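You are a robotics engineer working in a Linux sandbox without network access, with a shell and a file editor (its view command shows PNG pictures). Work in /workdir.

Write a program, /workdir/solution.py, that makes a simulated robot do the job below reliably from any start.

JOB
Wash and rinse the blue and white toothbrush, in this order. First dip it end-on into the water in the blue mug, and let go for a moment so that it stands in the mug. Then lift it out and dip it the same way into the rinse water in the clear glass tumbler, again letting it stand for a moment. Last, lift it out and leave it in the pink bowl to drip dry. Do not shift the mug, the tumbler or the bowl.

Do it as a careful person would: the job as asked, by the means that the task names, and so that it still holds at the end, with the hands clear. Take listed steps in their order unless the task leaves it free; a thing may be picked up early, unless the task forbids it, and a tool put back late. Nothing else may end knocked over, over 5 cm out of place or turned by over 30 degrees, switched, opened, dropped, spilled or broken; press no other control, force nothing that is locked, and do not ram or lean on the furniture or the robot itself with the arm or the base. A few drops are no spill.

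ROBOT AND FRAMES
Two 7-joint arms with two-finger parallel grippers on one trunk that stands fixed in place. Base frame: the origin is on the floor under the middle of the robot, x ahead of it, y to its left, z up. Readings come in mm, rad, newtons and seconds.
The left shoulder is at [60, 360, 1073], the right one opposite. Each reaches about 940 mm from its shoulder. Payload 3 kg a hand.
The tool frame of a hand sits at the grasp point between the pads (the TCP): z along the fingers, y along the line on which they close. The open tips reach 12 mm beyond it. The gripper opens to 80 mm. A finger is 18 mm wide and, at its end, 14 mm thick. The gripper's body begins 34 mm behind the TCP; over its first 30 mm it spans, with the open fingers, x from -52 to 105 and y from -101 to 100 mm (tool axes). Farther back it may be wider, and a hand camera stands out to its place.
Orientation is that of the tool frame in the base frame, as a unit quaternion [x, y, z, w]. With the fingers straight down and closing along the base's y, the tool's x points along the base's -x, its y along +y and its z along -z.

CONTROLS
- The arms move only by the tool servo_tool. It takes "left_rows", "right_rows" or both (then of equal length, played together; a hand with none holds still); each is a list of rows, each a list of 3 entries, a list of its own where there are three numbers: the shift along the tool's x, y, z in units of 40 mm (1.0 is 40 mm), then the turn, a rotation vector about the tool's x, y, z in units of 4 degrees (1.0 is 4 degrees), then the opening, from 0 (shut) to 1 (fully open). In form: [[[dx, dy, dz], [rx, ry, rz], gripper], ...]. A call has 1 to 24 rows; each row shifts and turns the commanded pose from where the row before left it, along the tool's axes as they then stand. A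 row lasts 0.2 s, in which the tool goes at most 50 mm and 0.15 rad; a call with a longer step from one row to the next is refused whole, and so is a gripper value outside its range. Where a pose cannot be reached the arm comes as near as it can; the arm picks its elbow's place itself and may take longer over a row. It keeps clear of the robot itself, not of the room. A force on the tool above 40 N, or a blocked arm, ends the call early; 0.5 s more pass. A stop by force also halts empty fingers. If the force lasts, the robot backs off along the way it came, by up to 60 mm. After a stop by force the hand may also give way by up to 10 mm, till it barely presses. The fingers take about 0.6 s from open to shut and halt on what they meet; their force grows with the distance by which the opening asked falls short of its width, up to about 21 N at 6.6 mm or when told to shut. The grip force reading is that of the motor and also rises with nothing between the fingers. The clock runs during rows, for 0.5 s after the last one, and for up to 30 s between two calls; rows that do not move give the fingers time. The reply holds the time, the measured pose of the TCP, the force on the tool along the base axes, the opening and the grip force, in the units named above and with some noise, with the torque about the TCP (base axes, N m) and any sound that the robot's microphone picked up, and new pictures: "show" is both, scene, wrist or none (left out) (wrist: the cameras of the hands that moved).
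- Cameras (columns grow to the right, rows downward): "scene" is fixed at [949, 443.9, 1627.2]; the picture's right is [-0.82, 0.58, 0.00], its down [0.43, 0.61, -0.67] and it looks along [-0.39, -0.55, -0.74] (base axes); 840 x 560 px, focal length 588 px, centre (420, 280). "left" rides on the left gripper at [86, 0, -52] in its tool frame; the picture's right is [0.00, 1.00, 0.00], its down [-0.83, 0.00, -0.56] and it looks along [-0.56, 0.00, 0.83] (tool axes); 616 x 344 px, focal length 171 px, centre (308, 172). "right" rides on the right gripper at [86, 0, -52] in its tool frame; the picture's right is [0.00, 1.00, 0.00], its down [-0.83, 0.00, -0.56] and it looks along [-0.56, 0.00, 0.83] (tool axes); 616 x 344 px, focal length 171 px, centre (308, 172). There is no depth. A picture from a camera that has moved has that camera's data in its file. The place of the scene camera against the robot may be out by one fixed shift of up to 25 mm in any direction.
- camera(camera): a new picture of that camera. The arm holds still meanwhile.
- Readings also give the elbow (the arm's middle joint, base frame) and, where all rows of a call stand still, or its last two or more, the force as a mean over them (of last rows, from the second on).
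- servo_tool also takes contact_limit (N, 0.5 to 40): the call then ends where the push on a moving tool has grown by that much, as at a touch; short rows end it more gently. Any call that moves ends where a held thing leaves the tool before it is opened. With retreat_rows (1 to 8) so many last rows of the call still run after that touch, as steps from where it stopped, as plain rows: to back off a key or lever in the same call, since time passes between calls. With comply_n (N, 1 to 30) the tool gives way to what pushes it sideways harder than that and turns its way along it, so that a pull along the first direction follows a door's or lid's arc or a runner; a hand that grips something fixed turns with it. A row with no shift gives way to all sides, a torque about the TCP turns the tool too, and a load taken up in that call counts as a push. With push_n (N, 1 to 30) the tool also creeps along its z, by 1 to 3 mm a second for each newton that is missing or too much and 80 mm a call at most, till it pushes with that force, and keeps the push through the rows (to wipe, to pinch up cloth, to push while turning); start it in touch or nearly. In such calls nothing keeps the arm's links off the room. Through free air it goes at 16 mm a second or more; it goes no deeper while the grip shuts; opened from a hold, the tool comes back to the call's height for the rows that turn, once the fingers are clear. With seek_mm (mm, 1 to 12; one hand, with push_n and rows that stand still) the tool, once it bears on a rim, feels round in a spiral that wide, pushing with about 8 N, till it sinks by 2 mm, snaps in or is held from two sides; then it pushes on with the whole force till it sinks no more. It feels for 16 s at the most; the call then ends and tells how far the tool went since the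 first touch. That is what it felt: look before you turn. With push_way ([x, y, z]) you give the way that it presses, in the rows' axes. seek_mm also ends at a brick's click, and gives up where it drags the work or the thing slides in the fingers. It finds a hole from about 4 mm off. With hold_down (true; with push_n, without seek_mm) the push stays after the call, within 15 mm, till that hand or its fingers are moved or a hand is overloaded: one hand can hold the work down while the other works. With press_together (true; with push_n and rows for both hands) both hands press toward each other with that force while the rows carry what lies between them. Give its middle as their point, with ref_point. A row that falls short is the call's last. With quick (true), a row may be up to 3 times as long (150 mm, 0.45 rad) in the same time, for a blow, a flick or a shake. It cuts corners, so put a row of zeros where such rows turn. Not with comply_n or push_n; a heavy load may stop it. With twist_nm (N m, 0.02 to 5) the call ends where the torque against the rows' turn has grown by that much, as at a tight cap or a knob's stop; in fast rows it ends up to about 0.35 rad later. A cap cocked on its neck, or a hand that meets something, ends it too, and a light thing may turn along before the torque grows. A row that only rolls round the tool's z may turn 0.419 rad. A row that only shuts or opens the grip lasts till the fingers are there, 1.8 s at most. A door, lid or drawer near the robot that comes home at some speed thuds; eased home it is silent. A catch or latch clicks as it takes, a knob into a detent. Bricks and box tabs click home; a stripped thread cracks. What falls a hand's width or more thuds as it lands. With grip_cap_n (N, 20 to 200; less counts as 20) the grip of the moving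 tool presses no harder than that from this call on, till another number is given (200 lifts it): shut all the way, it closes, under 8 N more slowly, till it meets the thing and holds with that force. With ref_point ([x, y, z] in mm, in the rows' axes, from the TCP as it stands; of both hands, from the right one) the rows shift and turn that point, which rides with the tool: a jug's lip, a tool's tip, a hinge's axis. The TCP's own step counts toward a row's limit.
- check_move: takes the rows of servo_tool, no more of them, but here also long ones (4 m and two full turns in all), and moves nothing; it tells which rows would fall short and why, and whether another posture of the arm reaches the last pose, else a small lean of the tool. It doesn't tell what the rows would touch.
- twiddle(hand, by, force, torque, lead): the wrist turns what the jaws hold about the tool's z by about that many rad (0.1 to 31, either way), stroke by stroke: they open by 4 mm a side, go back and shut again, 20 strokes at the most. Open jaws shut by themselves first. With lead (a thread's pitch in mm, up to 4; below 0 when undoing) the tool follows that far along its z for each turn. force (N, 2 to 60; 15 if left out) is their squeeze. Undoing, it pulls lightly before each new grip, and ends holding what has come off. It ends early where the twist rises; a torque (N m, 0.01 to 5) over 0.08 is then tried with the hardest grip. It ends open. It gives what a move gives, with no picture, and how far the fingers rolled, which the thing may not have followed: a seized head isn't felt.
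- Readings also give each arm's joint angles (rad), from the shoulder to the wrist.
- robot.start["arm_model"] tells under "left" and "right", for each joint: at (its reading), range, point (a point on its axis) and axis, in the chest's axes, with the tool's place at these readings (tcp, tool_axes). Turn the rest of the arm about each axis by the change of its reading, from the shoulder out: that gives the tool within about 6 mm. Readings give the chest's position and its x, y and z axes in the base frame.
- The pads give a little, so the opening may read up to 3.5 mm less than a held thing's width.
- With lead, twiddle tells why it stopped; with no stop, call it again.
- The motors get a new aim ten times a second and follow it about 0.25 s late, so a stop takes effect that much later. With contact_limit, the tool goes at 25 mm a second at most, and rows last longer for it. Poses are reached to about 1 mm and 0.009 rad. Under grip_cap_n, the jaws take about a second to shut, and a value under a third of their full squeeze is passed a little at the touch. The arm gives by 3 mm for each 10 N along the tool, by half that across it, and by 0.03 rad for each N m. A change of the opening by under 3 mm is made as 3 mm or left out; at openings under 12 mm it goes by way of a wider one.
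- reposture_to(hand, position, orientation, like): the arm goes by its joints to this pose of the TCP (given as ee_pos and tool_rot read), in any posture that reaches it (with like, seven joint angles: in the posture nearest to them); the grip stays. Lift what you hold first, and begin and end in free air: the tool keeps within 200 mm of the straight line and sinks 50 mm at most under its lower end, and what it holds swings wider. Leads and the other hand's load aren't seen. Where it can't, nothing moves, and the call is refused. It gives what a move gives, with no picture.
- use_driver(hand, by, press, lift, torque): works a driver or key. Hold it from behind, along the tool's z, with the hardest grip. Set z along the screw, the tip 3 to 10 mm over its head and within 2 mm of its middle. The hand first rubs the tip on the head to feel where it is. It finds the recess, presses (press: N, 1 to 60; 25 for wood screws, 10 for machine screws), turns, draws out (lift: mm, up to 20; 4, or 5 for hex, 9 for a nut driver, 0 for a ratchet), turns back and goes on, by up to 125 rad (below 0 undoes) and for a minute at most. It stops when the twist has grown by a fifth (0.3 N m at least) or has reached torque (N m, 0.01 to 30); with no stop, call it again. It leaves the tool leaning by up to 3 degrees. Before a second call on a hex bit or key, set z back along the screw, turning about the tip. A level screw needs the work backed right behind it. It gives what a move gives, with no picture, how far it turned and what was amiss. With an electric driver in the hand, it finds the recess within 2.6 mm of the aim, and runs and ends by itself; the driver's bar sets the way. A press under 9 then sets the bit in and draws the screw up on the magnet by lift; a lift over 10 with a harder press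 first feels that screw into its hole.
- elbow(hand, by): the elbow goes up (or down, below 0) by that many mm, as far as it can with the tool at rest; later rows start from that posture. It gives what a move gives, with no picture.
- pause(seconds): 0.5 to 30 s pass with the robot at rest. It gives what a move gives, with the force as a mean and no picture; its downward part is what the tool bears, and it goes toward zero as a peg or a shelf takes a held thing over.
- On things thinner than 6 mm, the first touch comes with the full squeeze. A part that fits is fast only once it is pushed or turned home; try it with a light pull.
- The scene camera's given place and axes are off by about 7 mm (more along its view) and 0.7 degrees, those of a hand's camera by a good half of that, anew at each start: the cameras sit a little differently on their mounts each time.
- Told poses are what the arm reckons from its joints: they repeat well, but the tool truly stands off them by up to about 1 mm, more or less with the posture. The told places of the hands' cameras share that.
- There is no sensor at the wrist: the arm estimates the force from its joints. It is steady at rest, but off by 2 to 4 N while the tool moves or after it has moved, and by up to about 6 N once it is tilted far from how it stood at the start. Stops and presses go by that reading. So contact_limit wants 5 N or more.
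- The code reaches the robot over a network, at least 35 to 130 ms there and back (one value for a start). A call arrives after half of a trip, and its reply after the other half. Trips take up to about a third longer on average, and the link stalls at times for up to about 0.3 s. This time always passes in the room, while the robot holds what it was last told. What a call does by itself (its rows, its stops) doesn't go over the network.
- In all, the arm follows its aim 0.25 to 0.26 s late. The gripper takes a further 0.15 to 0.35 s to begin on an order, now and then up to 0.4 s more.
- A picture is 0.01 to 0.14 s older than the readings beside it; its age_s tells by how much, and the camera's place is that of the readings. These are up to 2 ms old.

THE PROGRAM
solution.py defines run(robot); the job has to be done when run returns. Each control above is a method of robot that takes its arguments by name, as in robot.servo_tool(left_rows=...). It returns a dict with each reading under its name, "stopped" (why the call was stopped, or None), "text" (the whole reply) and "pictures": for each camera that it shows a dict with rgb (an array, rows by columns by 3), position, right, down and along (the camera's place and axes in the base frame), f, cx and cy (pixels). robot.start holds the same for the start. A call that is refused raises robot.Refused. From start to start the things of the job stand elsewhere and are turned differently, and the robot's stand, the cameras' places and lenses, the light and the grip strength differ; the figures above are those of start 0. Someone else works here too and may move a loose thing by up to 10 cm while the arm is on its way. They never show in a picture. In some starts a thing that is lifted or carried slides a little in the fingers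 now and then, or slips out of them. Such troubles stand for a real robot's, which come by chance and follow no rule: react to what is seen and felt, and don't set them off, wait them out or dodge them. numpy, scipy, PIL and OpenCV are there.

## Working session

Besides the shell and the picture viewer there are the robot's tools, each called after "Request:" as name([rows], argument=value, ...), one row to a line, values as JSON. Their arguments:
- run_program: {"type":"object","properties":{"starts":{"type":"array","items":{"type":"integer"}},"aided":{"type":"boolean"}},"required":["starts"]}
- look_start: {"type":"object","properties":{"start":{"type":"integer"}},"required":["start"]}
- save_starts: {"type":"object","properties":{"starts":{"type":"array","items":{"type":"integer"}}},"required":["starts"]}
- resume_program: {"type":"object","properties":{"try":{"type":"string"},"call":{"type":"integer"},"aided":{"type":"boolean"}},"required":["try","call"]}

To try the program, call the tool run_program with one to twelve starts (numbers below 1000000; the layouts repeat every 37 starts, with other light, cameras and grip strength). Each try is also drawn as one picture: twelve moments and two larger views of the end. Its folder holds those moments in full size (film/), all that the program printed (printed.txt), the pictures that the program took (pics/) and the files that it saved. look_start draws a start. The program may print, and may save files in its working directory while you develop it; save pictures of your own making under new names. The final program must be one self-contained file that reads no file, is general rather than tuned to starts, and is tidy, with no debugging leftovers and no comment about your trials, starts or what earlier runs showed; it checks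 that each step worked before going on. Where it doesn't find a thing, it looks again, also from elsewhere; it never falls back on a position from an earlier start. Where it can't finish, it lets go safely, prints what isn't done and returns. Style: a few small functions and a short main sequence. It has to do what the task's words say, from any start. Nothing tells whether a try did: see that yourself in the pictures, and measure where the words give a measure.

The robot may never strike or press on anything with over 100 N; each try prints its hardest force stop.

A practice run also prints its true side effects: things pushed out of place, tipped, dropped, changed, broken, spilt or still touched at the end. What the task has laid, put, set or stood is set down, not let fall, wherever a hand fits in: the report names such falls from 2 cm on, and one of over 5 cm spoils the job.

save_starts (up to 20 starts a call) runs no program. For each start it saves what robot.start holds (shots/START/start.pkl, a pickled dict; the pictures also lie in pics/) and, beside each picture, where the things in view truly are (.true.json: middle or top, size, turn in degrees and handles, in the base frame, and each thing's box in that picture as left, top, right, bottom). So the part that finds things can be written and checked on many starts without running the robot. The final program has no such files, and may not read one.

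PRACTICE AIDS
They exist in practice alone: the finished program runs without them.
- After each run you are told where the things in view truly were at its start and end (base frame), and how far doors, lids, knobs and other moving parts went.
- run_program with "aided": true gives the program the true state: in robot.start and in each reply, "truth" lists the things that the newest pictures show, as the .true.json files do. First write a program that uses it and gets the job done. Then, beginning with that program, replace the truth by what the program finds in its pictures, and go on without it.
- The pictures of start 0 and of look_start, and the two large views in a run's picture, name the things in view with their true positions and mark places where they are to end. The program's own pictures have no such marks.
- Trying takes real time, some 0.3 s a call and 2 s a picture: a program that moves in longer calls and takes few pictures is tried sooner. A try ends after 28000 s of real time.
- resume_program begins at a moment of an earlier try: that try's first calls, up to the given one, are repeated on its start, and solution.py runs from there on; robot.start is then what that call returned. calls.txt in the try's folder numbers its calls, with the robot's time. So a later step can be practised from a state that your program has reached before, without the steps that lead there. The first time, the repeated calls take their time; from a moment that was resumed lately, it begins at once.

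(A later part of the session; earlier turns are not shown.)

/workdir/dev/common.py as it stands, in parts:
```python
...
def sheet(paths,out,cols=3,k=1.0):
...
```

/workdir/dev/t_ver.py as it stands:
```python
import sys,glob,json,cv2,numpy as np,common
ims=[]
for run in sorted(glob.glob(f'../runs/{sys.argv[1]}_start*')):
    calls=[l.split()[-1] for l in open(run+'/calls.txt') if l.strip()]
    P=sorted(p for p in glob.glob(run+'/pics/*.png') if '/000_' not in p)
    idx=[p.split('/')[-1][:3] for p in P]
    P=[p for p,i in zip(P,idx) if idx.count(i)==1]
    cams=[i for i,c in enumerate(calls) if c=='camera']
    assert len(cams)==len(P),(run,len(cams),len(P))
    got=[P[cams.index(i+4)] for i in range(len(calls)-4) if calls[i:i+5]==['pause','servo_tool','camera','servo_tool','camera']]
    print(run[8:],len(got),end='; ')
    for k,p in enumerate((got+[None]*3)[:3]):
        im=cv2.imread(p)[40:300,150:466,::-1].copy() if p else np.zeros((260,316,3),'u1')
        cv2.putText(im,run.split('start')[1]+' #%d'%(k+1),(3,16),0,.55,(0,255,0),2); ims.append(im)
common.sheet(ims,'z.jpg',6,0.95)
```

Request:
run_program(starts=[1029,1030,1031,1032,1033,1034,1035,1036,1037,1038])

```text
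start 1029: the program ran to its end; ended at 257 s after 107 calls; force stops 0; side effects: none; picture: runs/024_start1029/film.png
truly, at the start (base frame, mm): toothbrush middle [607.0, 144.0, 758.0], turned 95.0 degrees; mug middle [877.0, 87.0, 797.0], turned 98.0 degrees; tumbler middle [691.0, 221.0, 796.0], turned 18.0 degrees; pink bowl middle [835.0, -230.0, 899.0], turned 90.0 degrees; book middle [850.0, -262.0, 842.0], turned 114.0 degrees; book middle [850.0, -266.0, 805.0], turned 111.0 degrees; spray bottle trigger middle [857.0, 350.0, 975.0], turned to -0.0 degrees (shut 0.0, open 20.0)
truly, at the end (base frame, mm): toothbrush middle [800.0, -216.0, 922.0], turned -19.0 degrees; mug middle [877.0, 87.0, 797.0], turned 98.0 degrees; tumbler middle [691.0, 221.0, 796.0], turned 18.0 degrees; pink bowl middle [835.0, -230.0, 899.0], turned 90.0 degrees
truly, parts that move: spray bottle trigger turns from 0 (shut) to 20 (open) degrees: -0 at the start, -0 to -0 on the way, -0 at the end; dial scale pan slides from -2 (shut) to 20 (open) mm: -0 at the start, -0 to -0 on the way, -0 at the end
On the way to the mug: the brush has moved.
The brush stands in the mug.
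The brush stands in the tumbler.
The brush stands in the pink bowl.

start 1030: the program ran to its end; ended at 248 s after 98 calls; force stops 0; side effects: none; picture: runs/024_start1030/film.png
truly, at the start (base frame, mm): toothbrush middle [682.0, 189.0, 758.0], turned -178.0 degrees; mug middle [641.0, -55.0, 797.0], turned -91.0 degrees; tumbler middle [690.0, 278.0, 796.0], turned 13.0 degrees; pink bowl middle [835.0, -180.0, 899.0], turned 90.0 degrees; spray bottle trigger middle [857.0, 399.0, 975.0], turned to -0.0 degrees (shut 0.0, open 20.0)
truly, at the end (base frame, mm): toothbrush middle [797.0, -189.0, 922.0], turned 2.0 degrees; mug middle [641.0, -55.0, 797.0], turned -91.0 degrees; tumbler middle [690.0, 278.0, 796.0], turned 13.0 degrees; pink bowl middle [835.0, -180.0, 899.0], turned 90.0 degrees
truly, parts that move: spray bottle trigger turns from 0 (shut) to 20 (open) degrees: -0 at the start, -0 to -0 on the way, -0 at the end
The brush stands in the mug.
The brush stands in the tumbler.
The brush stands in the pink bowl.

start 1031: the program ran to its end; ended at 231 s after 95 calls; force stops 0; side effects: none; picture: runs/024_start1031/film.png
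truly, at the start (base frame, mm): toothbrush middle [591.0, -58.0, 758.0], turned -147.0 degrees; mug middle [843.0, 193.0, 797.0], turned 109.0 degrees; tumbler middle [750.0, 372.0, 796.0], turned 67.0 degrees; pink bowl middle [835.0, -180.0, 899.0], turned 90.0 degrees; book middle [850.0, -212.0, 842.0], turned 114.0 degrees
truly, at the end (base frame, mm): toothbrush middle [795.0, -181.0, 922.0], turned 2.0 degrees; mug middle [845.0, 192.0, 797.0], turned 106.0 degrees; tumbler middle [750.0, 372.0, 796.0], turned 67.0 degrees; pink bowl middle [835.0, -180.0, 899.0], turned 90.0 degrees
truly, parts that move: spray bottle trigger turns from 0 (shut) to 20 (open) degrees: -0 at the start, -0 to -0 on the way, -0 at the end; dial scale pan slides from -2 (shut) to 20 (open) mm: -0 at the start, -0 to -0 on the way, -0 at the end
The brush stands in the mug.
The brush stands in the tumbler.
The brush stands in the pink bowl.

start 1032: the program ran to its end; ended at 243 s after 97 calls; force stops 0; side effects: none; picture: runs/024_start1032/film.png
truly, at the start (base frame, mm): toothbrush middle [668.0, -142.0, 758.0], turned 97.0 degrees; mug middle [799.0, 63.0, 797.0], turned -77.0 degrees; tumbler middle [642.0, 150.0, 796.0], turned -79.0 degrees; pink bowl middle [835.0, -230.0, 899.0], turned 90.0 degrees; book middle [850.0, -262.0, 842.0], turned 114.0 degrees; spray bottle trigger middle [857.0, 350.0, 975.0], turned to -0.0 degrees (shut 0.0, open 20.0)
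truly, at the end (base frame, mm): toothbrush middle [801.0, -212.0, 922.0], turned -22.0 degrees; mug middle [799.0, 63.0, 797.0], turned -77.0 degrees; tumbler middle [642.0, 150.0, 796.0], turned -79.0 degrees; pink bowl middle [835.0, -230.0, 899.0], turned 90.0 degrees
truly, parts that move: spray bottle trigger turns from 0 (shut) to 20 (open) degrees: -0 at the start, -0 to -0 on the way, -0 at the end; dial scale pan slides from -2 (shut) to 20 (open) mm: -0 at the start, -0 to -0 on the way, -0 at the end
The brush stands in the mug.
The brush stands in the tumbler.
The brush stands in the pink bowl.

start 1033: the program ran to its end; ended at 242 s after 96 calls; force stops 0; side effects: none; picture: runs/024_start1033/film.png
truly, at the start (base frame, mm): toothbrush middle [618.0, 104.0, 758.0], turned 105.0 degrees; mug middle [820.0, -12.0, 797.0], turned 138.0 degrees; tumbler middle [657.0, 258.0, 796.0], turned -1.0 degrees; pink bowl middle [835.0, -230.0, 899.0], turned 90.0 degrees; spray bottle trigger middle [857.0, 350.0, 975.0], turned to -0.0 degrees (shut 0.0, open 20.0); spray bottle middle [870.0, 315.0, 885.0], turned -70.0 degrees
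truly, at the end (base frame, mm): toothbrush middle [800.0, -215.0, 922.0], turned -20.0 degrees; mug middle [820.0, -12.0, 797.0], turned 138.0 degrees; tumbler middle [657.0, 258.0, 796.0], turned -1.0 degrees; pink bowl middle [835.0, -230.0, 899.0], turned 90.0 degrees
truly, parts that move: spray bottle trigger turns from 0 (shut) to 20 (open) degrees: -0 at the start, -0 to -0 on the way, -0 at the end
The brush stands in the mug.
The brush stands in the tumbler.
The brush stands in the pink bowl.

start 1034: the program ran to its end; ended at 229 s after 94 calls; force stops 0; side effects: none; picture: runs/024_start1034/film.png
truly, at the start (base frame, mm): toothbrush middle [698.0, 229.0, 758.0], turned 162.0 degrees; mug middle [649.0, -186.0, 797.0], turned -90.0 degrees; tumbler middle [823.0, -27.0, 796.0], turned -22.0 degrees; pink bowl middle [835.0, -230.0, 899.0], turned 90.0 degrees; spray bottle trigger middle [857.0, 350.0, 975.0], turned to -0.0 degrees (shut 0.0, open 20.0)
truly, at the end (base frame, mm): toothbrush middle [812.0, -195.0, 921.0], turned -67.0 degrees; mug middle [649.0, -186.0, 797.0], turned -90.0 degrees; tumbler middle [823.0, -27.0, 796.0], turned -22.0 degrees; pink bowl middle [835.0, -230.0, 899.0], turned 90.0 degrees
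truly, parts that move: spray bottle trigger turns from 0 (shut) to 20 (open) degrees: -0 at the start, -0 to -0 on the way, -0 at the end; dial scale pan slides from -2 (shut) to 20 (open) mm: -0 at the start, -0 to -0 on the way, -0 at the end
The brush stands in the mug.
The brush stands in the tumbler.
The brush stands in the pink bowl.

start 1035: the program ran to its end; ended at 234 s after 95 calls; force stops 0; side effects: none; picture: runs/024_start1035/film.png
truly, at the start (base frame, mm): toothbrush middle [634.0, 21.0, 758.0], turned 25.0 degrees; mug middle [584.0, -130.0, 797.0], turned 164.0 degrees; tumbler middle [719.0, 218.0, 796.0], turned 111.0 degrees; pink bowl middle [835.0, -280.0, 899.0], turned 90.0 degrees; spray bottle trigger middle [857.0, 299.0, 975.0], turned to -0.0 degrees (shut 0.0, open 20.0); spray bottle middle [870.0, 265.0, 885.0], turned -70.0 degrees
truly, at the end (base frame, mm): toothbrush middle [813.0, -245.0, 921.0], turned -61.0 degrees; mug middle [584.0, -130.0, 797.0], turned 164.0 degrees; tumbler middle [719.0, 219.0, 796.0], turned 112.0 degrees; pink bowl middle [835.0, -280.0, 899.0], turned 90.0 degrees
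truly, parts that move: spray bottle trigger turns from 0 (shut) to 20 (open) degrees: -0 at the start, -0 to -0 on the way, -0 at the end
The brush stands in the mug.
The brush stands in the tumbler.
The brush stands in the pink bowl.

start 1036: the program ran to its end; ended at 280 s after 112 calls; force stops 0; side effects: none; picture: runs/024_start1036/film.png
truly, at the start (base frame, mm): toothbrush middle [629.0, 188.0, 758.0], turned -86.0 degrees; mug middle [600.0, 6.0, 797.0], turned -152.0 degrees; tumbler middle [728.0, 218.0, 796.0], turned 171.0 degrees; pink bowl middle [835.0, -180.0, 899.0], turned 90.0 degrees
truly, at the end (base frame, mm): toothbrush middle [804.0, -153.0, 922.0], turned -42.0 degrees; mug middle [600.0, 6.0, 797.0], turned -152.0 degrees; tumbler middle [728.0, 218.0, 796.0], turned 171.0 degrees; pink bowl middle [835.0, -180.0, 899.0], turned 90.0 degrees
truly, parts that move: spray bottle trigger turns from 0 (shut) to 20 (open) degrees: -0 at the start, -0 to -0 on the way, -0 at the end
On the way to the mug: the fingers have missed the brush.
The brush stands in the mug.
The brush stands in the tumbler.
The brush stands in the pink bowl.

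start 1037: the program ran to its end; ended at 311 s after 126 calls; force stops 0; side effects: none; picture: runs/024_start1037/film.png
truly, at the start (base frame, mm): toothbrush middle [744.0, -128.0, 758.0], turned 119.0 degrees; mug middle [578.0, -43.0, 797.0], turned -161.0 degrees; tumbler middle [399.0, 55.0, 796.0], turned 82.0 degrees; pink bowl middle [930.0, 135.0, 899.0], turned 180.0 degrees; spray bottle trigger middle [351.0, 157.0, 975.0], turned to -0.0 degrees (shut 0.0, open 20.0); lid middle [385.0, 315.0, 891.0], turned -160.0 degrees; spray bottle middle [385.0, 170.0, 885.0], turned 20.0 degrees; dial scale pan middle [464.0, 445.0, 888.0], slid to -0.0 (shut -2.0, open 20.0); black tea tin middle [625.0, 295.0, 807.0], turned -165.0 degrees; wipes canister middle [385.0, 315.0, 821.0], turned -160.0 degrees; blue cracker bag middle [745.0, 350.0, 822.0], turned -158.0 degrees; dial postal scale middle [465.0, 443.0, 806.0], turned -158.0 degrees; light meter middle [555.0, 450.0, 787.0], turned -160.0 degrees
truly, at the end (base frame, mm): toothbrush middle [898.0, 110.0, 923.0], turned 22.0 degrees; mug middle [578.0, -43.0, 797.0], turned -161.0 degrees; tumbler middle [399.0, 55.0, 796.0], turned 82.0 degrees; pink bowl middle [930.0, 135.0, 899.0], turned 180.0 degrees; lid middle [385.0, 315.0, 891.0], turned -160.0 degrees; spray bottle trigger middle [351.0, 157.0, 975.0], turned to -0.0 degrees (shut 0.0, open 20.0); dial scale pan middle [464.0, 445.0, 888.0], slid to -0.0 (shut -2.0, open 20.0)
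truly, parts that move: spray bottle trigger turns from 0 (shut) to 20 (open) degrees: -0 at the start, -0 to -0 on the way, -0 at the end; dial scale pan slides from -2 (shut) to 20 (open) mm: -0 at the start, -0 to -0 on the way, -0 at the end
On the way to the mug: the brush has moved.
The brush stands in the mug.
The brush stands in the tumbler.
The brush stands in the pink bowl.

start 1038: the program ran to its end; ended at 252 s after 98 calls; force stops 0; side effects: none; picture: runs/024_start1038/film.png
truly, at the start (base frame, mm): toothbrush middle [647.0, 21.0, 758.0], turned 15.0 degrees; mug middle [834.0, 79.0, 797.0], turned -120.0 degrees; tumbler middle [728.0, 222.0, 796.0], turned 64.0 degrees; pink bowl middle [835.0, -180.0, 899.0], turned 90.0 degrees; spray bottle trigger middle [857.0, 399.0, 975.0], turned to -0.0 degrees (shut 0.0, open 20.0); book middle [850.0, -212.0, 842.0], turned 114.0 degrees
truly, at the end (base frame, mm): toothbrush middle [797.0, -187.0, 922.0], turned 2.0 degrees; mug middle [835.0, 78.0, 797.0], turned -123.0 degrees; tumbler middle [729.0, 222.0, 796.0], turned 63.0 degrees; pink bowl middle [835.0, -180.0, 899.0], turned 90.0 degrees
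truly, parts that move: spray bottle trigger turns from 0 (shut) to 20 (open) degrees: -0 at the start, -0 to -0 on the way, -0 at the end
The brush stands in the mug.
The brush stands in the tumbler.
The brush stands in the pink bowl.
```

```bash
cd /workdir/dev; python t_ver.py 024; cp z.jpg ver024.jpg; sed -n 12,48p ../runs/024_start1036/calls.txt | tr '\n' ';'; python - <<'E'
import glob,common
P=sorted(p for p in glob.glob('../runs/024_start1036/pics/*.png'))
idx=[p.split('/')[-1][:3] for p in P]
P=[p for p,i in zip(P,idx) if idx.count(i)==1][:12]
common.sheet(P,'z2.jpg',3)
E
```

```text
024_start1029 3; 024_start1030 3; 024_start1031 3; 024_start1032 3; 024_start1033 3; 024_start1034 3; 024_start1035 3; 024_start1036 3; 024_start1037 3; 024_start1038 3; 12 25.4 s servo_tool;13 59.4 s servo_tool;14 64.5 s servo_tool;15 64.6 s camera;16 66.5 s servo_tool;17 66.7 s camera;18 70.9 s servo_tool;19 71.1 s camera;20 75.1 s servo_tool;21 75.3 s camera;22 80.1 s servo_tool;23 81.5 s servo_tool;24 83.2 s servo_tool;25 85.7 s servo_tool;26 88.0 s servo_tool;27 90.1 s pause;28 90.2 s camera;29 90.4 s camera;30 98.2 s servo_tool;31 98.3 s camera;32 100.2 s servo_tool;33 100.4 s camera;34 104.3 s servo_tool;35 104.5 s camera;36 108.7 s servo_tool;37 108.8 s camera;38 113.1 s servo_tool;39 114.6 s servo_tool;40 116.4 s servo_tool;41 119.7 s servo_tool;42 127.3 s servo_tool;43 129.2 s servo_tool;44 131.2 s servo_tool;45 136.9 s servo_tool;46 139.4 s servo_tool;47 139.6 s camera;48 141.4 s servo_tool;
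```

View /workdir/dev/ver024.jpg

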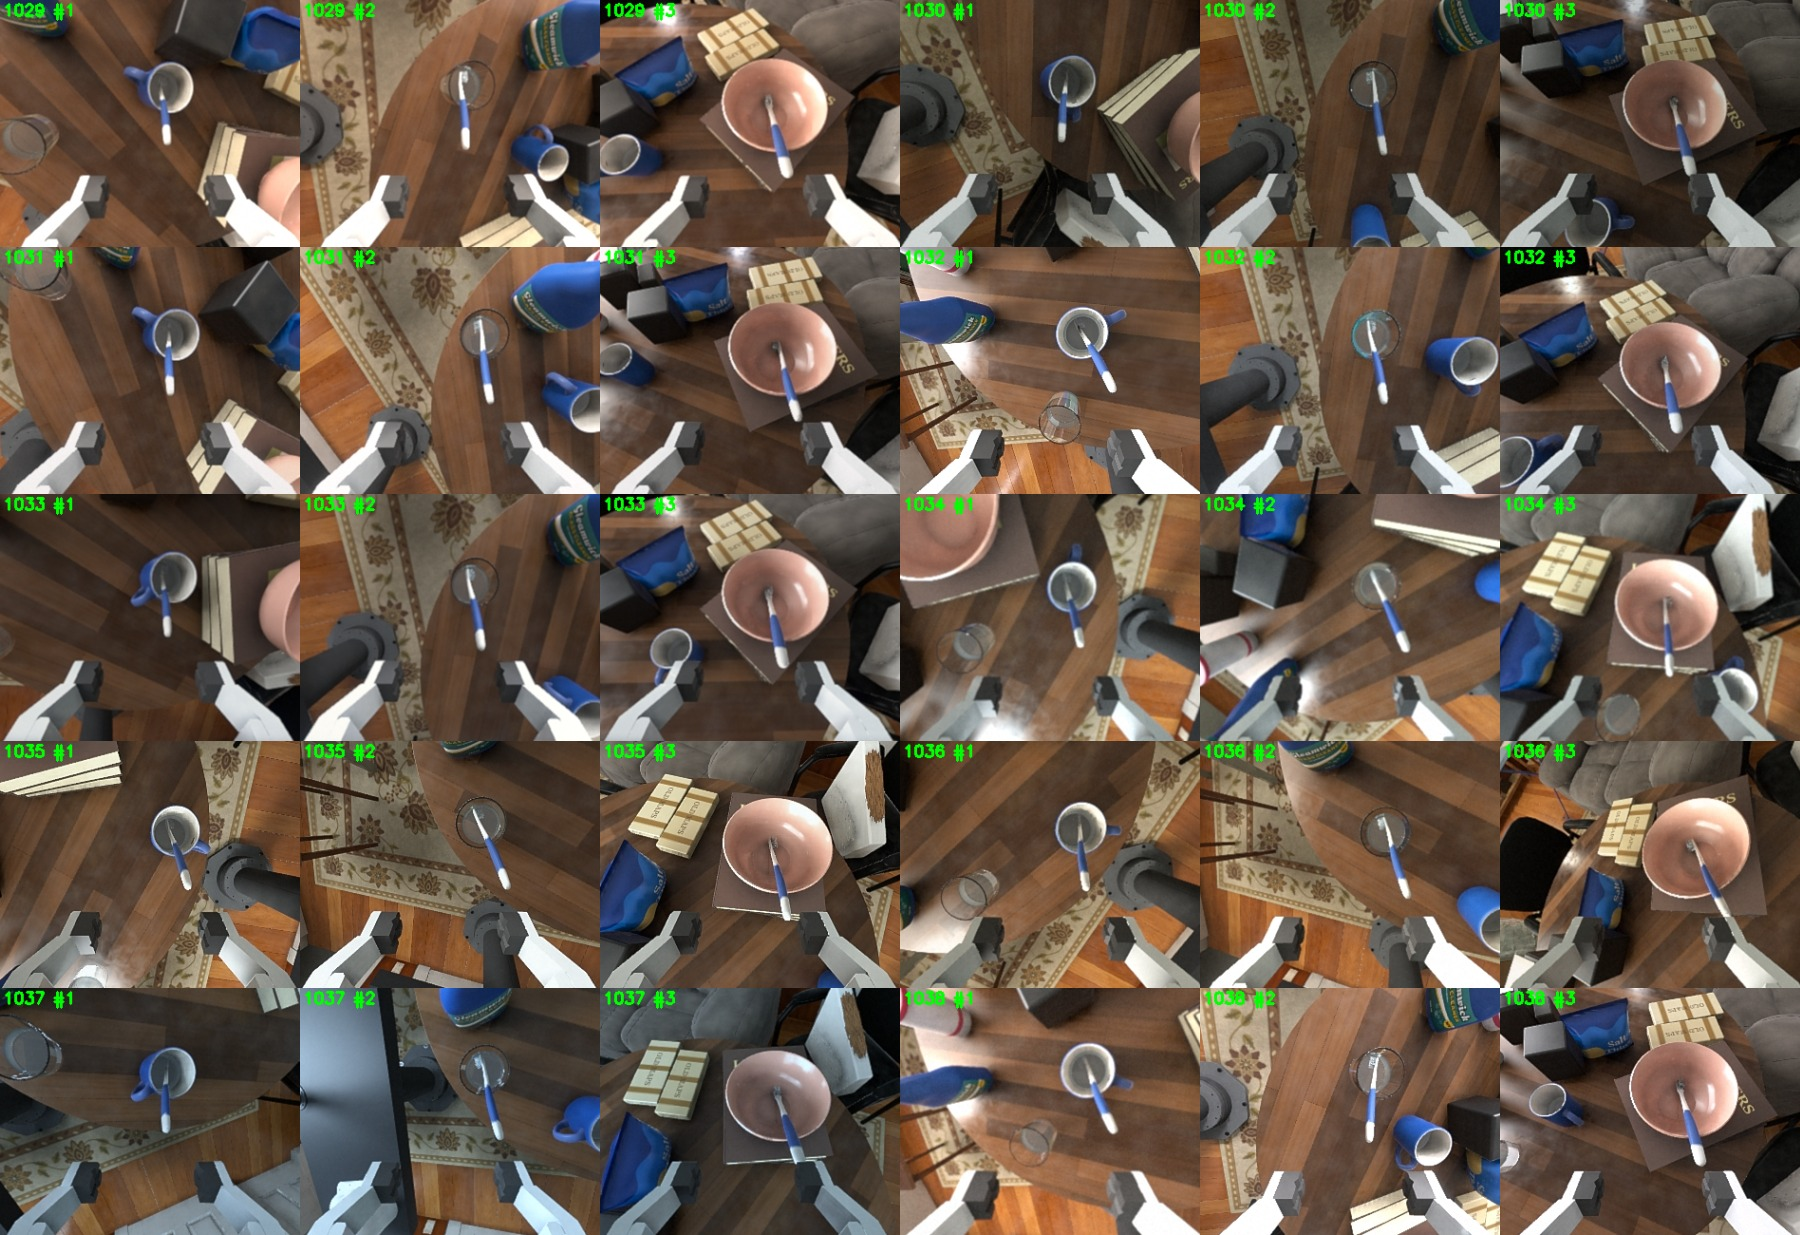

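View /workdir/dev/z2.jpg

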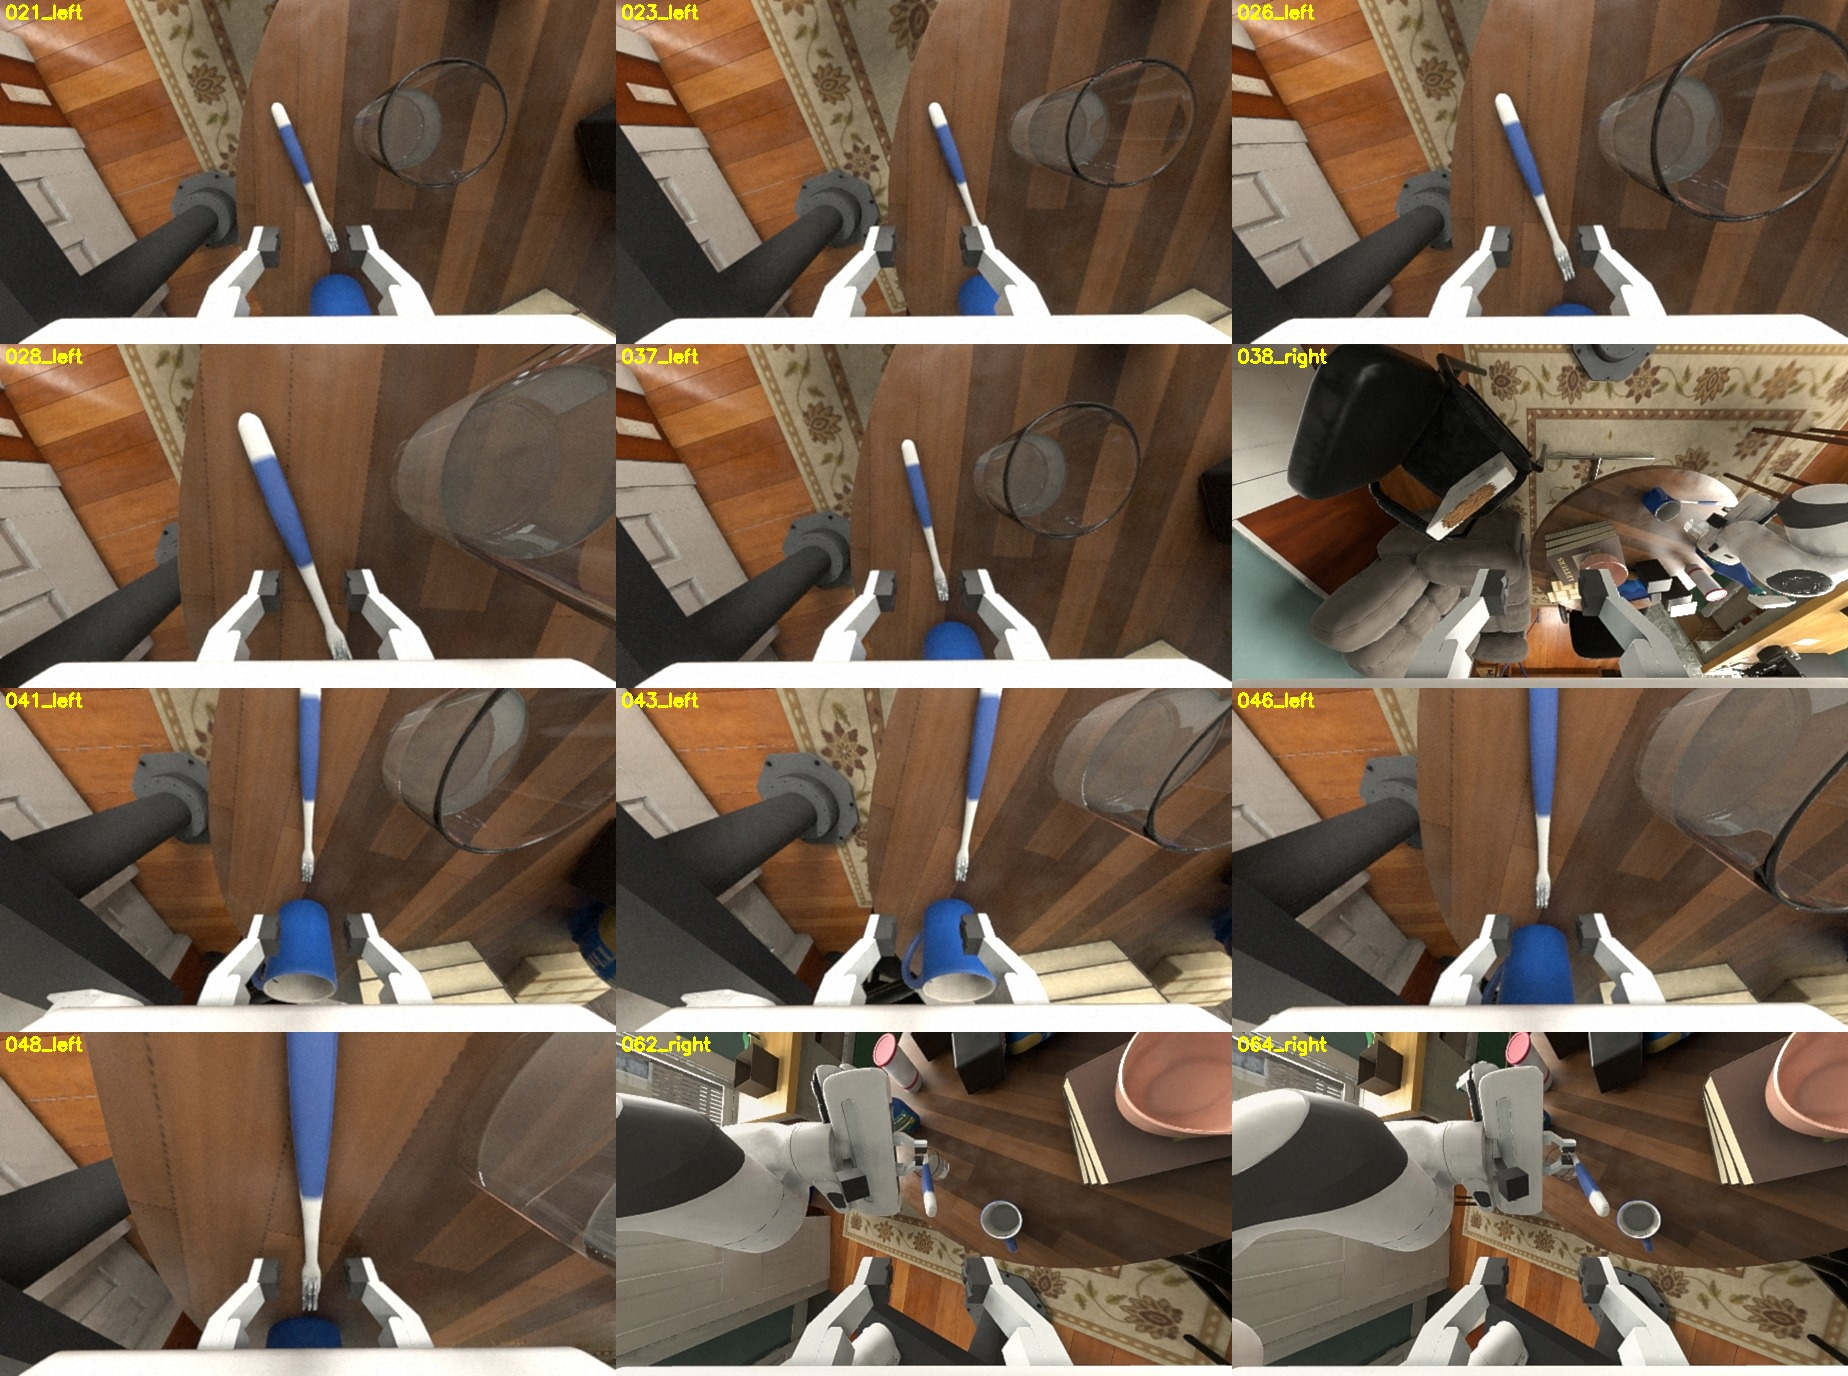

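Request:
run_program(starts=[1039,1040,1041,1042,1043,1044,1045,1046,1047])

```text
start 1039: the program ran to its end; ended at 249 s after 107 calls; force stops 0; side effects: none; picture: runs/025_start1039/film.png
truly, at the start (base frame, mm): toothbrush middle [628.0, 7.0, 758.0], turned -61.0 degrees; mug middle [860.0, 5.0, 797.0], turned 86.0 degrees; tumbler middle [717.0, 209.0, 796.0], turned 149.0 degrees; pink bowl middle [835.0, -280.0, 899.0], turned 90.0 degrees; spray bottle trigger middle [857.0, 299.0, 975.0], turned to -0.0 degrees (shut 0.0, open 20.0); spray bottle middle [870.0, 265.0, 885.0], turned -70.0 degrees
truly, at the end (base frame, mm): toothbrush middle [822.0, -240.0, 919.0], turned -62.0 degrees; mug middle [861.0, 4.0, 797.0], turned 86.0 degrees; tumbler middle [717.0, 209.0, 796.0], turned 149.0 degrees; pink bowl middle [835.0, -280.0, 899.0], turned 90.0 degrees
truly, parts that move: spray bottle trigger turns from 0 (shut) to 20 (open) degrees: -0 at the start, -0 to -0 on the way, -0 at the end; dial scale pan slides from -2 (shut) to 20 (open) mm: -0 at the start, -0 to -0 on the way, -0 at the end
On the way to the mug: the brush has moved.
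The brush stands in the mug.
The brush stands in the tumbler.
The brush stands in the pink bowl.

start 1040: the program ran to its end; ended at 255 s after 109 calls; force stops 0; side effects: none; picture: runs/025_start1040/film.png
truly, at the start (base frame, mm): toothbrush middle [798.0, 4.0, 758.0], turned 71.0 degrees; mug middle [578.0, -42.0, 797.0], turned -84.0 degrees; tumbler middle [605.0, 137.0, 796.0], turned 20.0 degrees; pink bowl middle [835.0, -230.0, 899.0], turned 90.0 degrees; spray bottle trigger middle [857.0, 350.0, 975.0], turned to -0.0 degrees (shut 0.0, open 20.0); spray bottle middle [870.0, 315.0, 885.0], turned -70.0 degrees
truly, at the end (base frame, mm): toothbrush middle [815.0, -196.0, 920.0], turned -58.0 degrees; mug middle [578.0, -42.0, 797.0], turned -84.0 degrees; tumbler middle [605.0, 137.0, 796.0], turned 20.0 degrees; pink bowl middle [835.0, -230.0, 899.0], turned 90.0 degrees
truly, parts that move: spray bottle trigger turns from 0 (shut) to 20 (open) degrees: -0 at the start, -0 to -0 on the way, -0 at the end; dial scale pan slides from -2 (shut) to 20 (open) mm: -0 at the start, -0 to -0 on the way, -0 at the end
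On the way to the mug: the brush has slipped out of the fingers.
The brush stands in the mug.
The brush stands in the tumbler.
The brush stands in the pink bowl.

start 1041: the program ran to its end; ended at 244 s after 104 calls; force stops 0; side effects: none; picture: runs/025_start1041/film.png
truly, at the start (base frame, mm): toothbrush middle [649.0, 80.0, 758.0], turned -125.0 degrees; mug middle [826.0, 58.0, 797.0], turned -54.0 degrees; tumbler middle [864.0, 194.0, 796.0], turned -9.0 degrees; pink bowl middle [835.0, -230.0, 899.0], turned 90.0 degrees; spray bottle trigger middle [857.0, 349.0, 975.0], turned to -0.0 degrees (shut 0.0, open 20.0)
truly, at the end (base frame, mm): toothbrush middle [797.0, -217.0, 922.0], turned -18.0 degrees; mug middle [828.0, 56.0, 797.0], turned -58.0 degrees; tumbler middle [864.0, 194.0, 796.0], turned -9.0 degrees; pink bowl middle [835.0, -230.0, 899.0], turned 90.0 degrees
truly, parts that move: spray bottle trigger turns from 0 (shut) to 20 (open) degrees: -0 at the start, -0 to -0 on the way, -0 at the end; dial scale pan slides from -2 (shut) to 20 (open) mm: -0 at the start, -0 to -0 on the way, -0 at the end
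The brush stands in the mug.
The brush stands in the tumbler.
The brush stands in the pink bowl.

start 1042: the program ran to its end; ended at 221 s after 95 calls; force stops 0; side effects: none; picture: runs/025_start1042/film.png
truly, at the start (base frame, mm): toothbrush middle [744.0, -122.0, 758.0], turned -106.0 degrees; mug middle [709.0, 152.0, 797.0], turned 71.0 degrees; tumbler middle [442.0, 49.0, 796.0], turned 108.0 degrees; pink bowl middle [930.0, 135.0, 899.0], turned 180.0 degrees; spray bottle trigger middle [351.0, 157.0, 975.0], turned to -0.0 degrees (shut 0.0, open 20.0); dial scale pan middle [464.0, 445.0, 888.0], slid to -0.0 (shut -2.0, open 20.0); black tea tin middle [625.0, 295.0, 807.0], turned -165.0 degrees; lid middle [385.0, 315.0, 891.0], turned -160.0 degrees; blue cracker bag middle [745.0, 350.0, 822.0], turned -158.0 degrees
truly, at the end (base frame, mm): toothbrush middle [896.0, 113.0, 922.0], turned 22.0 degrees; mug middle [709.0, 152.0, 797.0], turned 71.0 degrees; tumbler middle [442.0, 49.0, 796.0], turned 108.0 degrees; pink bowl middle [930.0, 135.0, 899.0], turned 180.0 degrees; spray bottle trigger middle [351.0, 157.0, 975.0], turned to -0.0 degrees (shut 0.0, open 20.0); lid middle [385.0, 315.0, 891.0], turned -160.0 degrees; dial scale pan middle [464.0, 445.0, 888.0], slid to -0.0 (shut -2.0, open 20.0)
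truly, parts that move: spray bottle trigger turns from 0 (shut) to 20 (open) degrees: -0 at the start, -0 to -0 on the way, -0 at the end; dial scale pan slides from -2 (shut) to 20 (open) mm: -0 at the start, -0 to -0 on the way, -0 at the end
The brush stands in the mug.
The brush stands in the tumbler.
The brush stands in the pink bowl.

start 1043: the program ran to its end; ended at 245 s after 107 calls; force stops 0; side effects: none; picture: runs/025_start1043/film.png
truly, at the start (base frame, mm): toothbrush middle [783.0, -114.0, 758.0], turned 71.0 degrees; mug middle [582.0, 33.0, 797.0], turned -91.0 degrees; tumbler middle [447.0, 61.0, 796.0], turned -2.0 degrees; pink bowl middle [930.0, 135.0, 899.0], turned 180.0 degrees; lid middle [385.0, 315.0, 891.0], turned -160.0 degrees; spray bottle middle [385.0, 170.0, 885.0], turned 20.0 degrees; dial scale pan middle [464.0, 445.0, 888.0], slid to -0.0 (shut -2.0, open 20.0); black tea tin middle [625.0, 295.0, 807.0], turned -165.0 degrees; wipes canister middle [385.0, 315.0, 821.0], turned -160.0 degrees; dial postal scale middle [465.0, 443.0, 806.0], turned -158.0 degrees; blue cracker bag middle [745.0, 350.0, 822.0], turned -158.0 degrees; light meter middle [555.0, 450.0, 787.0], turned -160.0 degrees
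truly, at the end (base frame, mm): toothbrush middle [892.0, 125.0, 921.0], turned 19.0 degrees; mug middle [582.0, 33.0, 797.0], turned -91.0 degrees; tumbler middle [447.0, 61.0, 796.0], turned -2.0 degrees; pink bowl middle [930.0, 135.0, 899.0], turned 180.0 degrees; lid middle [385.0, 315.0, 891.0], turned -160.0 degrees; spray bottle trigger middle [351.0, 157.0, 975.0], turned to -0.0 degrees (shut 0.0, open 20.0); dial scale pan middle [464.0, 445.0, 888.0], slid to -0.0 (shut -2.0, open 20.0)
truly, parts that move: dial scale pan slides from -2 (shut) to 20 (open) mm: -0 at the start, -0 to -0 on the way, -0 at the end; spray bottle trigger turns from 0 (shut) to 20 (open) degrees: -0 at the start, -0 to -0 on the way, -0 at the end
On the way to the mug: the brush has moved.
The brush stands in the mug.
The brush stands in the tumbler.
The brush stands in the pink bowl.

start 1044: the program ran to its end; ended at 235 s after 96 calls; force stops 0; side effects: none; picture: runs/025_start1044/film.png
truly, at the start (base frame, mm): toothbrush middle [582.0, -1.0, 758.0], turned -84.0 degrees; mug middle [833.0, -8.0, 797.0], turned -117.0 degrees; tumbler middle [755.0, 126.0, 796.0], turned 161.0 degrees; pink bowl middle [835.0, -230.0, 899.0], turned 90.0 degrees; spray bottle trigger middle [857.0, 350.0, 975.0], turned to -0.0 degrees (shut 0.0, open 20.0); spray bottle middle [870.0, 315.0, 885.0], turned -70.0 degrees
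truly, at the end (base frame, mm): toothbrush middle [819.0, -192.0, 919.0], turned -63.0 degrees; mug middle [833.0, -8.0, 797.0], turned -117.0 degrees; tumbler middle [755.0, 126.0, 796.0], turned 161.0 degrees; pink bowl middle [835.0, -230.0, 899.0], turned 90.0 degrees
truly, parts that move: spray bottle trigger turns from 0 (shut) to 20 (open) degrees: -0 at the start, -0 to -0 on the way, -0 at the end; dial scale pan slides from -2 (shut) to 20 (open) mm: -0 at the start, -0 to -0 on the way, -0 at the end
The brush stands in the mug.
The brush stands in the tumbler.
The brush stands in the pink bowl.

start 1045: the program ran to its end; ended at 242 s after 98 calls; force stops 0; side effects: none; picture: runs/025_start1045/film.png
truly, at the start (base frame, mm): toothbrush middle [656.0, 234.0, 758.0], turned -88.0 degrees; mug middle [660.0, 5.0, 797.0], turned 76.0 degrees; tumbler middle [754.0, 283.0, 796.0], turned -67.0 degrees; pink bowl middle [835.0, -230.0, 899.0], turned 90.0 degrees; spray bottle trigger middle [857.0, 350.0, 975.0], turned to -0.0 degrees (shut 0.0, open 20.0); book middle [850.0, -262.0, 842.0], turned 114.0 degrees
truly, at the end (base frame, mm): toothbrush middle [795.0, -226.0, 922.0], turned -17.0 degrees; mug middle [660.0, 5.0, 797.0], turned 76.0 degrees; tumbler middle [754.0, 283.0, 796.0], turned -67.0 degrees; pink bowl middle [835.0, -230.0, 899.0], turned 90.0 degrees
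truly, parts that move: spray bottle trigger turns from 0 (shut) to 20 (open) degrees: -0 at the start, -0 to -0 on the way, -0 at the end; dial scale pan slides from -2 (shut) to 20 (open) mm: -0 at the start, -0 to -0 on the way, -0 at the end
The brush stands in the mug.
The brush stands in the tumbler.
The brush stands in the pink bowl.

start 1046: the program ran to its end; ended at 346 s after 135 calls; force stops 0; side effects: none; picture: runs/025_start1046/film.png
truly, at the start (base frame, mm): toothbrush middle [617.0, -28.0, 758.0], turned 23.0 degrees; mug middle [864.0, 147.0, 797.0], turned -74.0 degrees; tumbler middle [690.0, 126.0, 796.0], turned -121.0 degrees; pink bowl middle [835.0, -230.0, 899.0], turned 90.0 degrees; spray bottle trigger middle [857.0, 349.0, 975.0], turned to -0.0 degrees (shut 0.0, open 20.0); book middle [850.0, -262.0, 842.0], turned 114.0 degrees; spray bottle middle [870.0, 315.0, 885.0], turned -70.0 degrees; book middle [850.0, -266.0, 805.0], turned 111.0 degrees
truly, at the end (base frame, mm): toothbrush middle [801.0, -211.0, 923.0], turned -23.0 degrees; mug middle [864.0, 147.0, 797.0], turned -74.0 degrees; tumbler middle [690.0, 126.0, 796.0], turned -121.0 degrees; pink bowl middle [835.0, -230.0, 899.0], turned 90.0 degrees
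truly, parts that move: spray bottle trigger turns from 0 (shut) to 20 (open) degrees: -0 at the start, -0 to -0 on the way, -0 at the end; dial scale pan slides from -2 (shut) to 20 (open) mm: -0 at the start, -0 to -0 on the way, -0 at the end
On the way to the mug: the brush has moved.
On the way to the mug: the fingers have missed the brush.
The brush stands in the mug.
The brush stands in the tumbler.
The brush stands in the pink bowl.

start 1047: the program ran to its end; ended at 236 s after 95 calls; force stops 0; side effects: none; picture: runs/025_start1047/film.png
truly, at the start (base frame, mm): toothbrush middle [599.0, -138.0, 758.0], turned 176.0 degrees; mug middle [848.0, 20.0, 797.0], turned 52.0 degrees; tumbler middle [834.0, 180.0, 796.0], turned 74.0 degrees; pink bowl middle [835.0, -230.0, 899.0], turned 90.0 degrees; spray bottle trigger middle [857.0, 349.0, 975.0], turned to -0.0 degrees (shut 0.0, open 20.0); spray bottle middle [870.0, 315.0, 885.0], turned -70.0 degrees; book middle [850.0, -262.0, 842.0], turned 114.0 degrees
truly, at the end (base frame, mm): toothbrush middle [798.0, -214.0, 922.0], turned -17.0 degrees; mug middle [849.0, 19.0, 797.0], turned 50.0 degrees; tumbler middle [836.0, 180.0, 796.0], turned 72.0 degrees; pink bowl middle [835.0, -230.0, 899.0], turned 90.0 degrees
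truly, parts that move: spray bottle trigger turns from 0 (shut) to 20 (open) degrees: -0 at the start, -0 to -0 on the way, -0 at the end; dial scale pan slides from -2 (shut) to 20 (open) mm: -0 at the start, -0 to -0 on the way, -0 at the end
The brush stands in the mug.
The brush stands in the tumbler.
The brush stands in the pink bowl.
```

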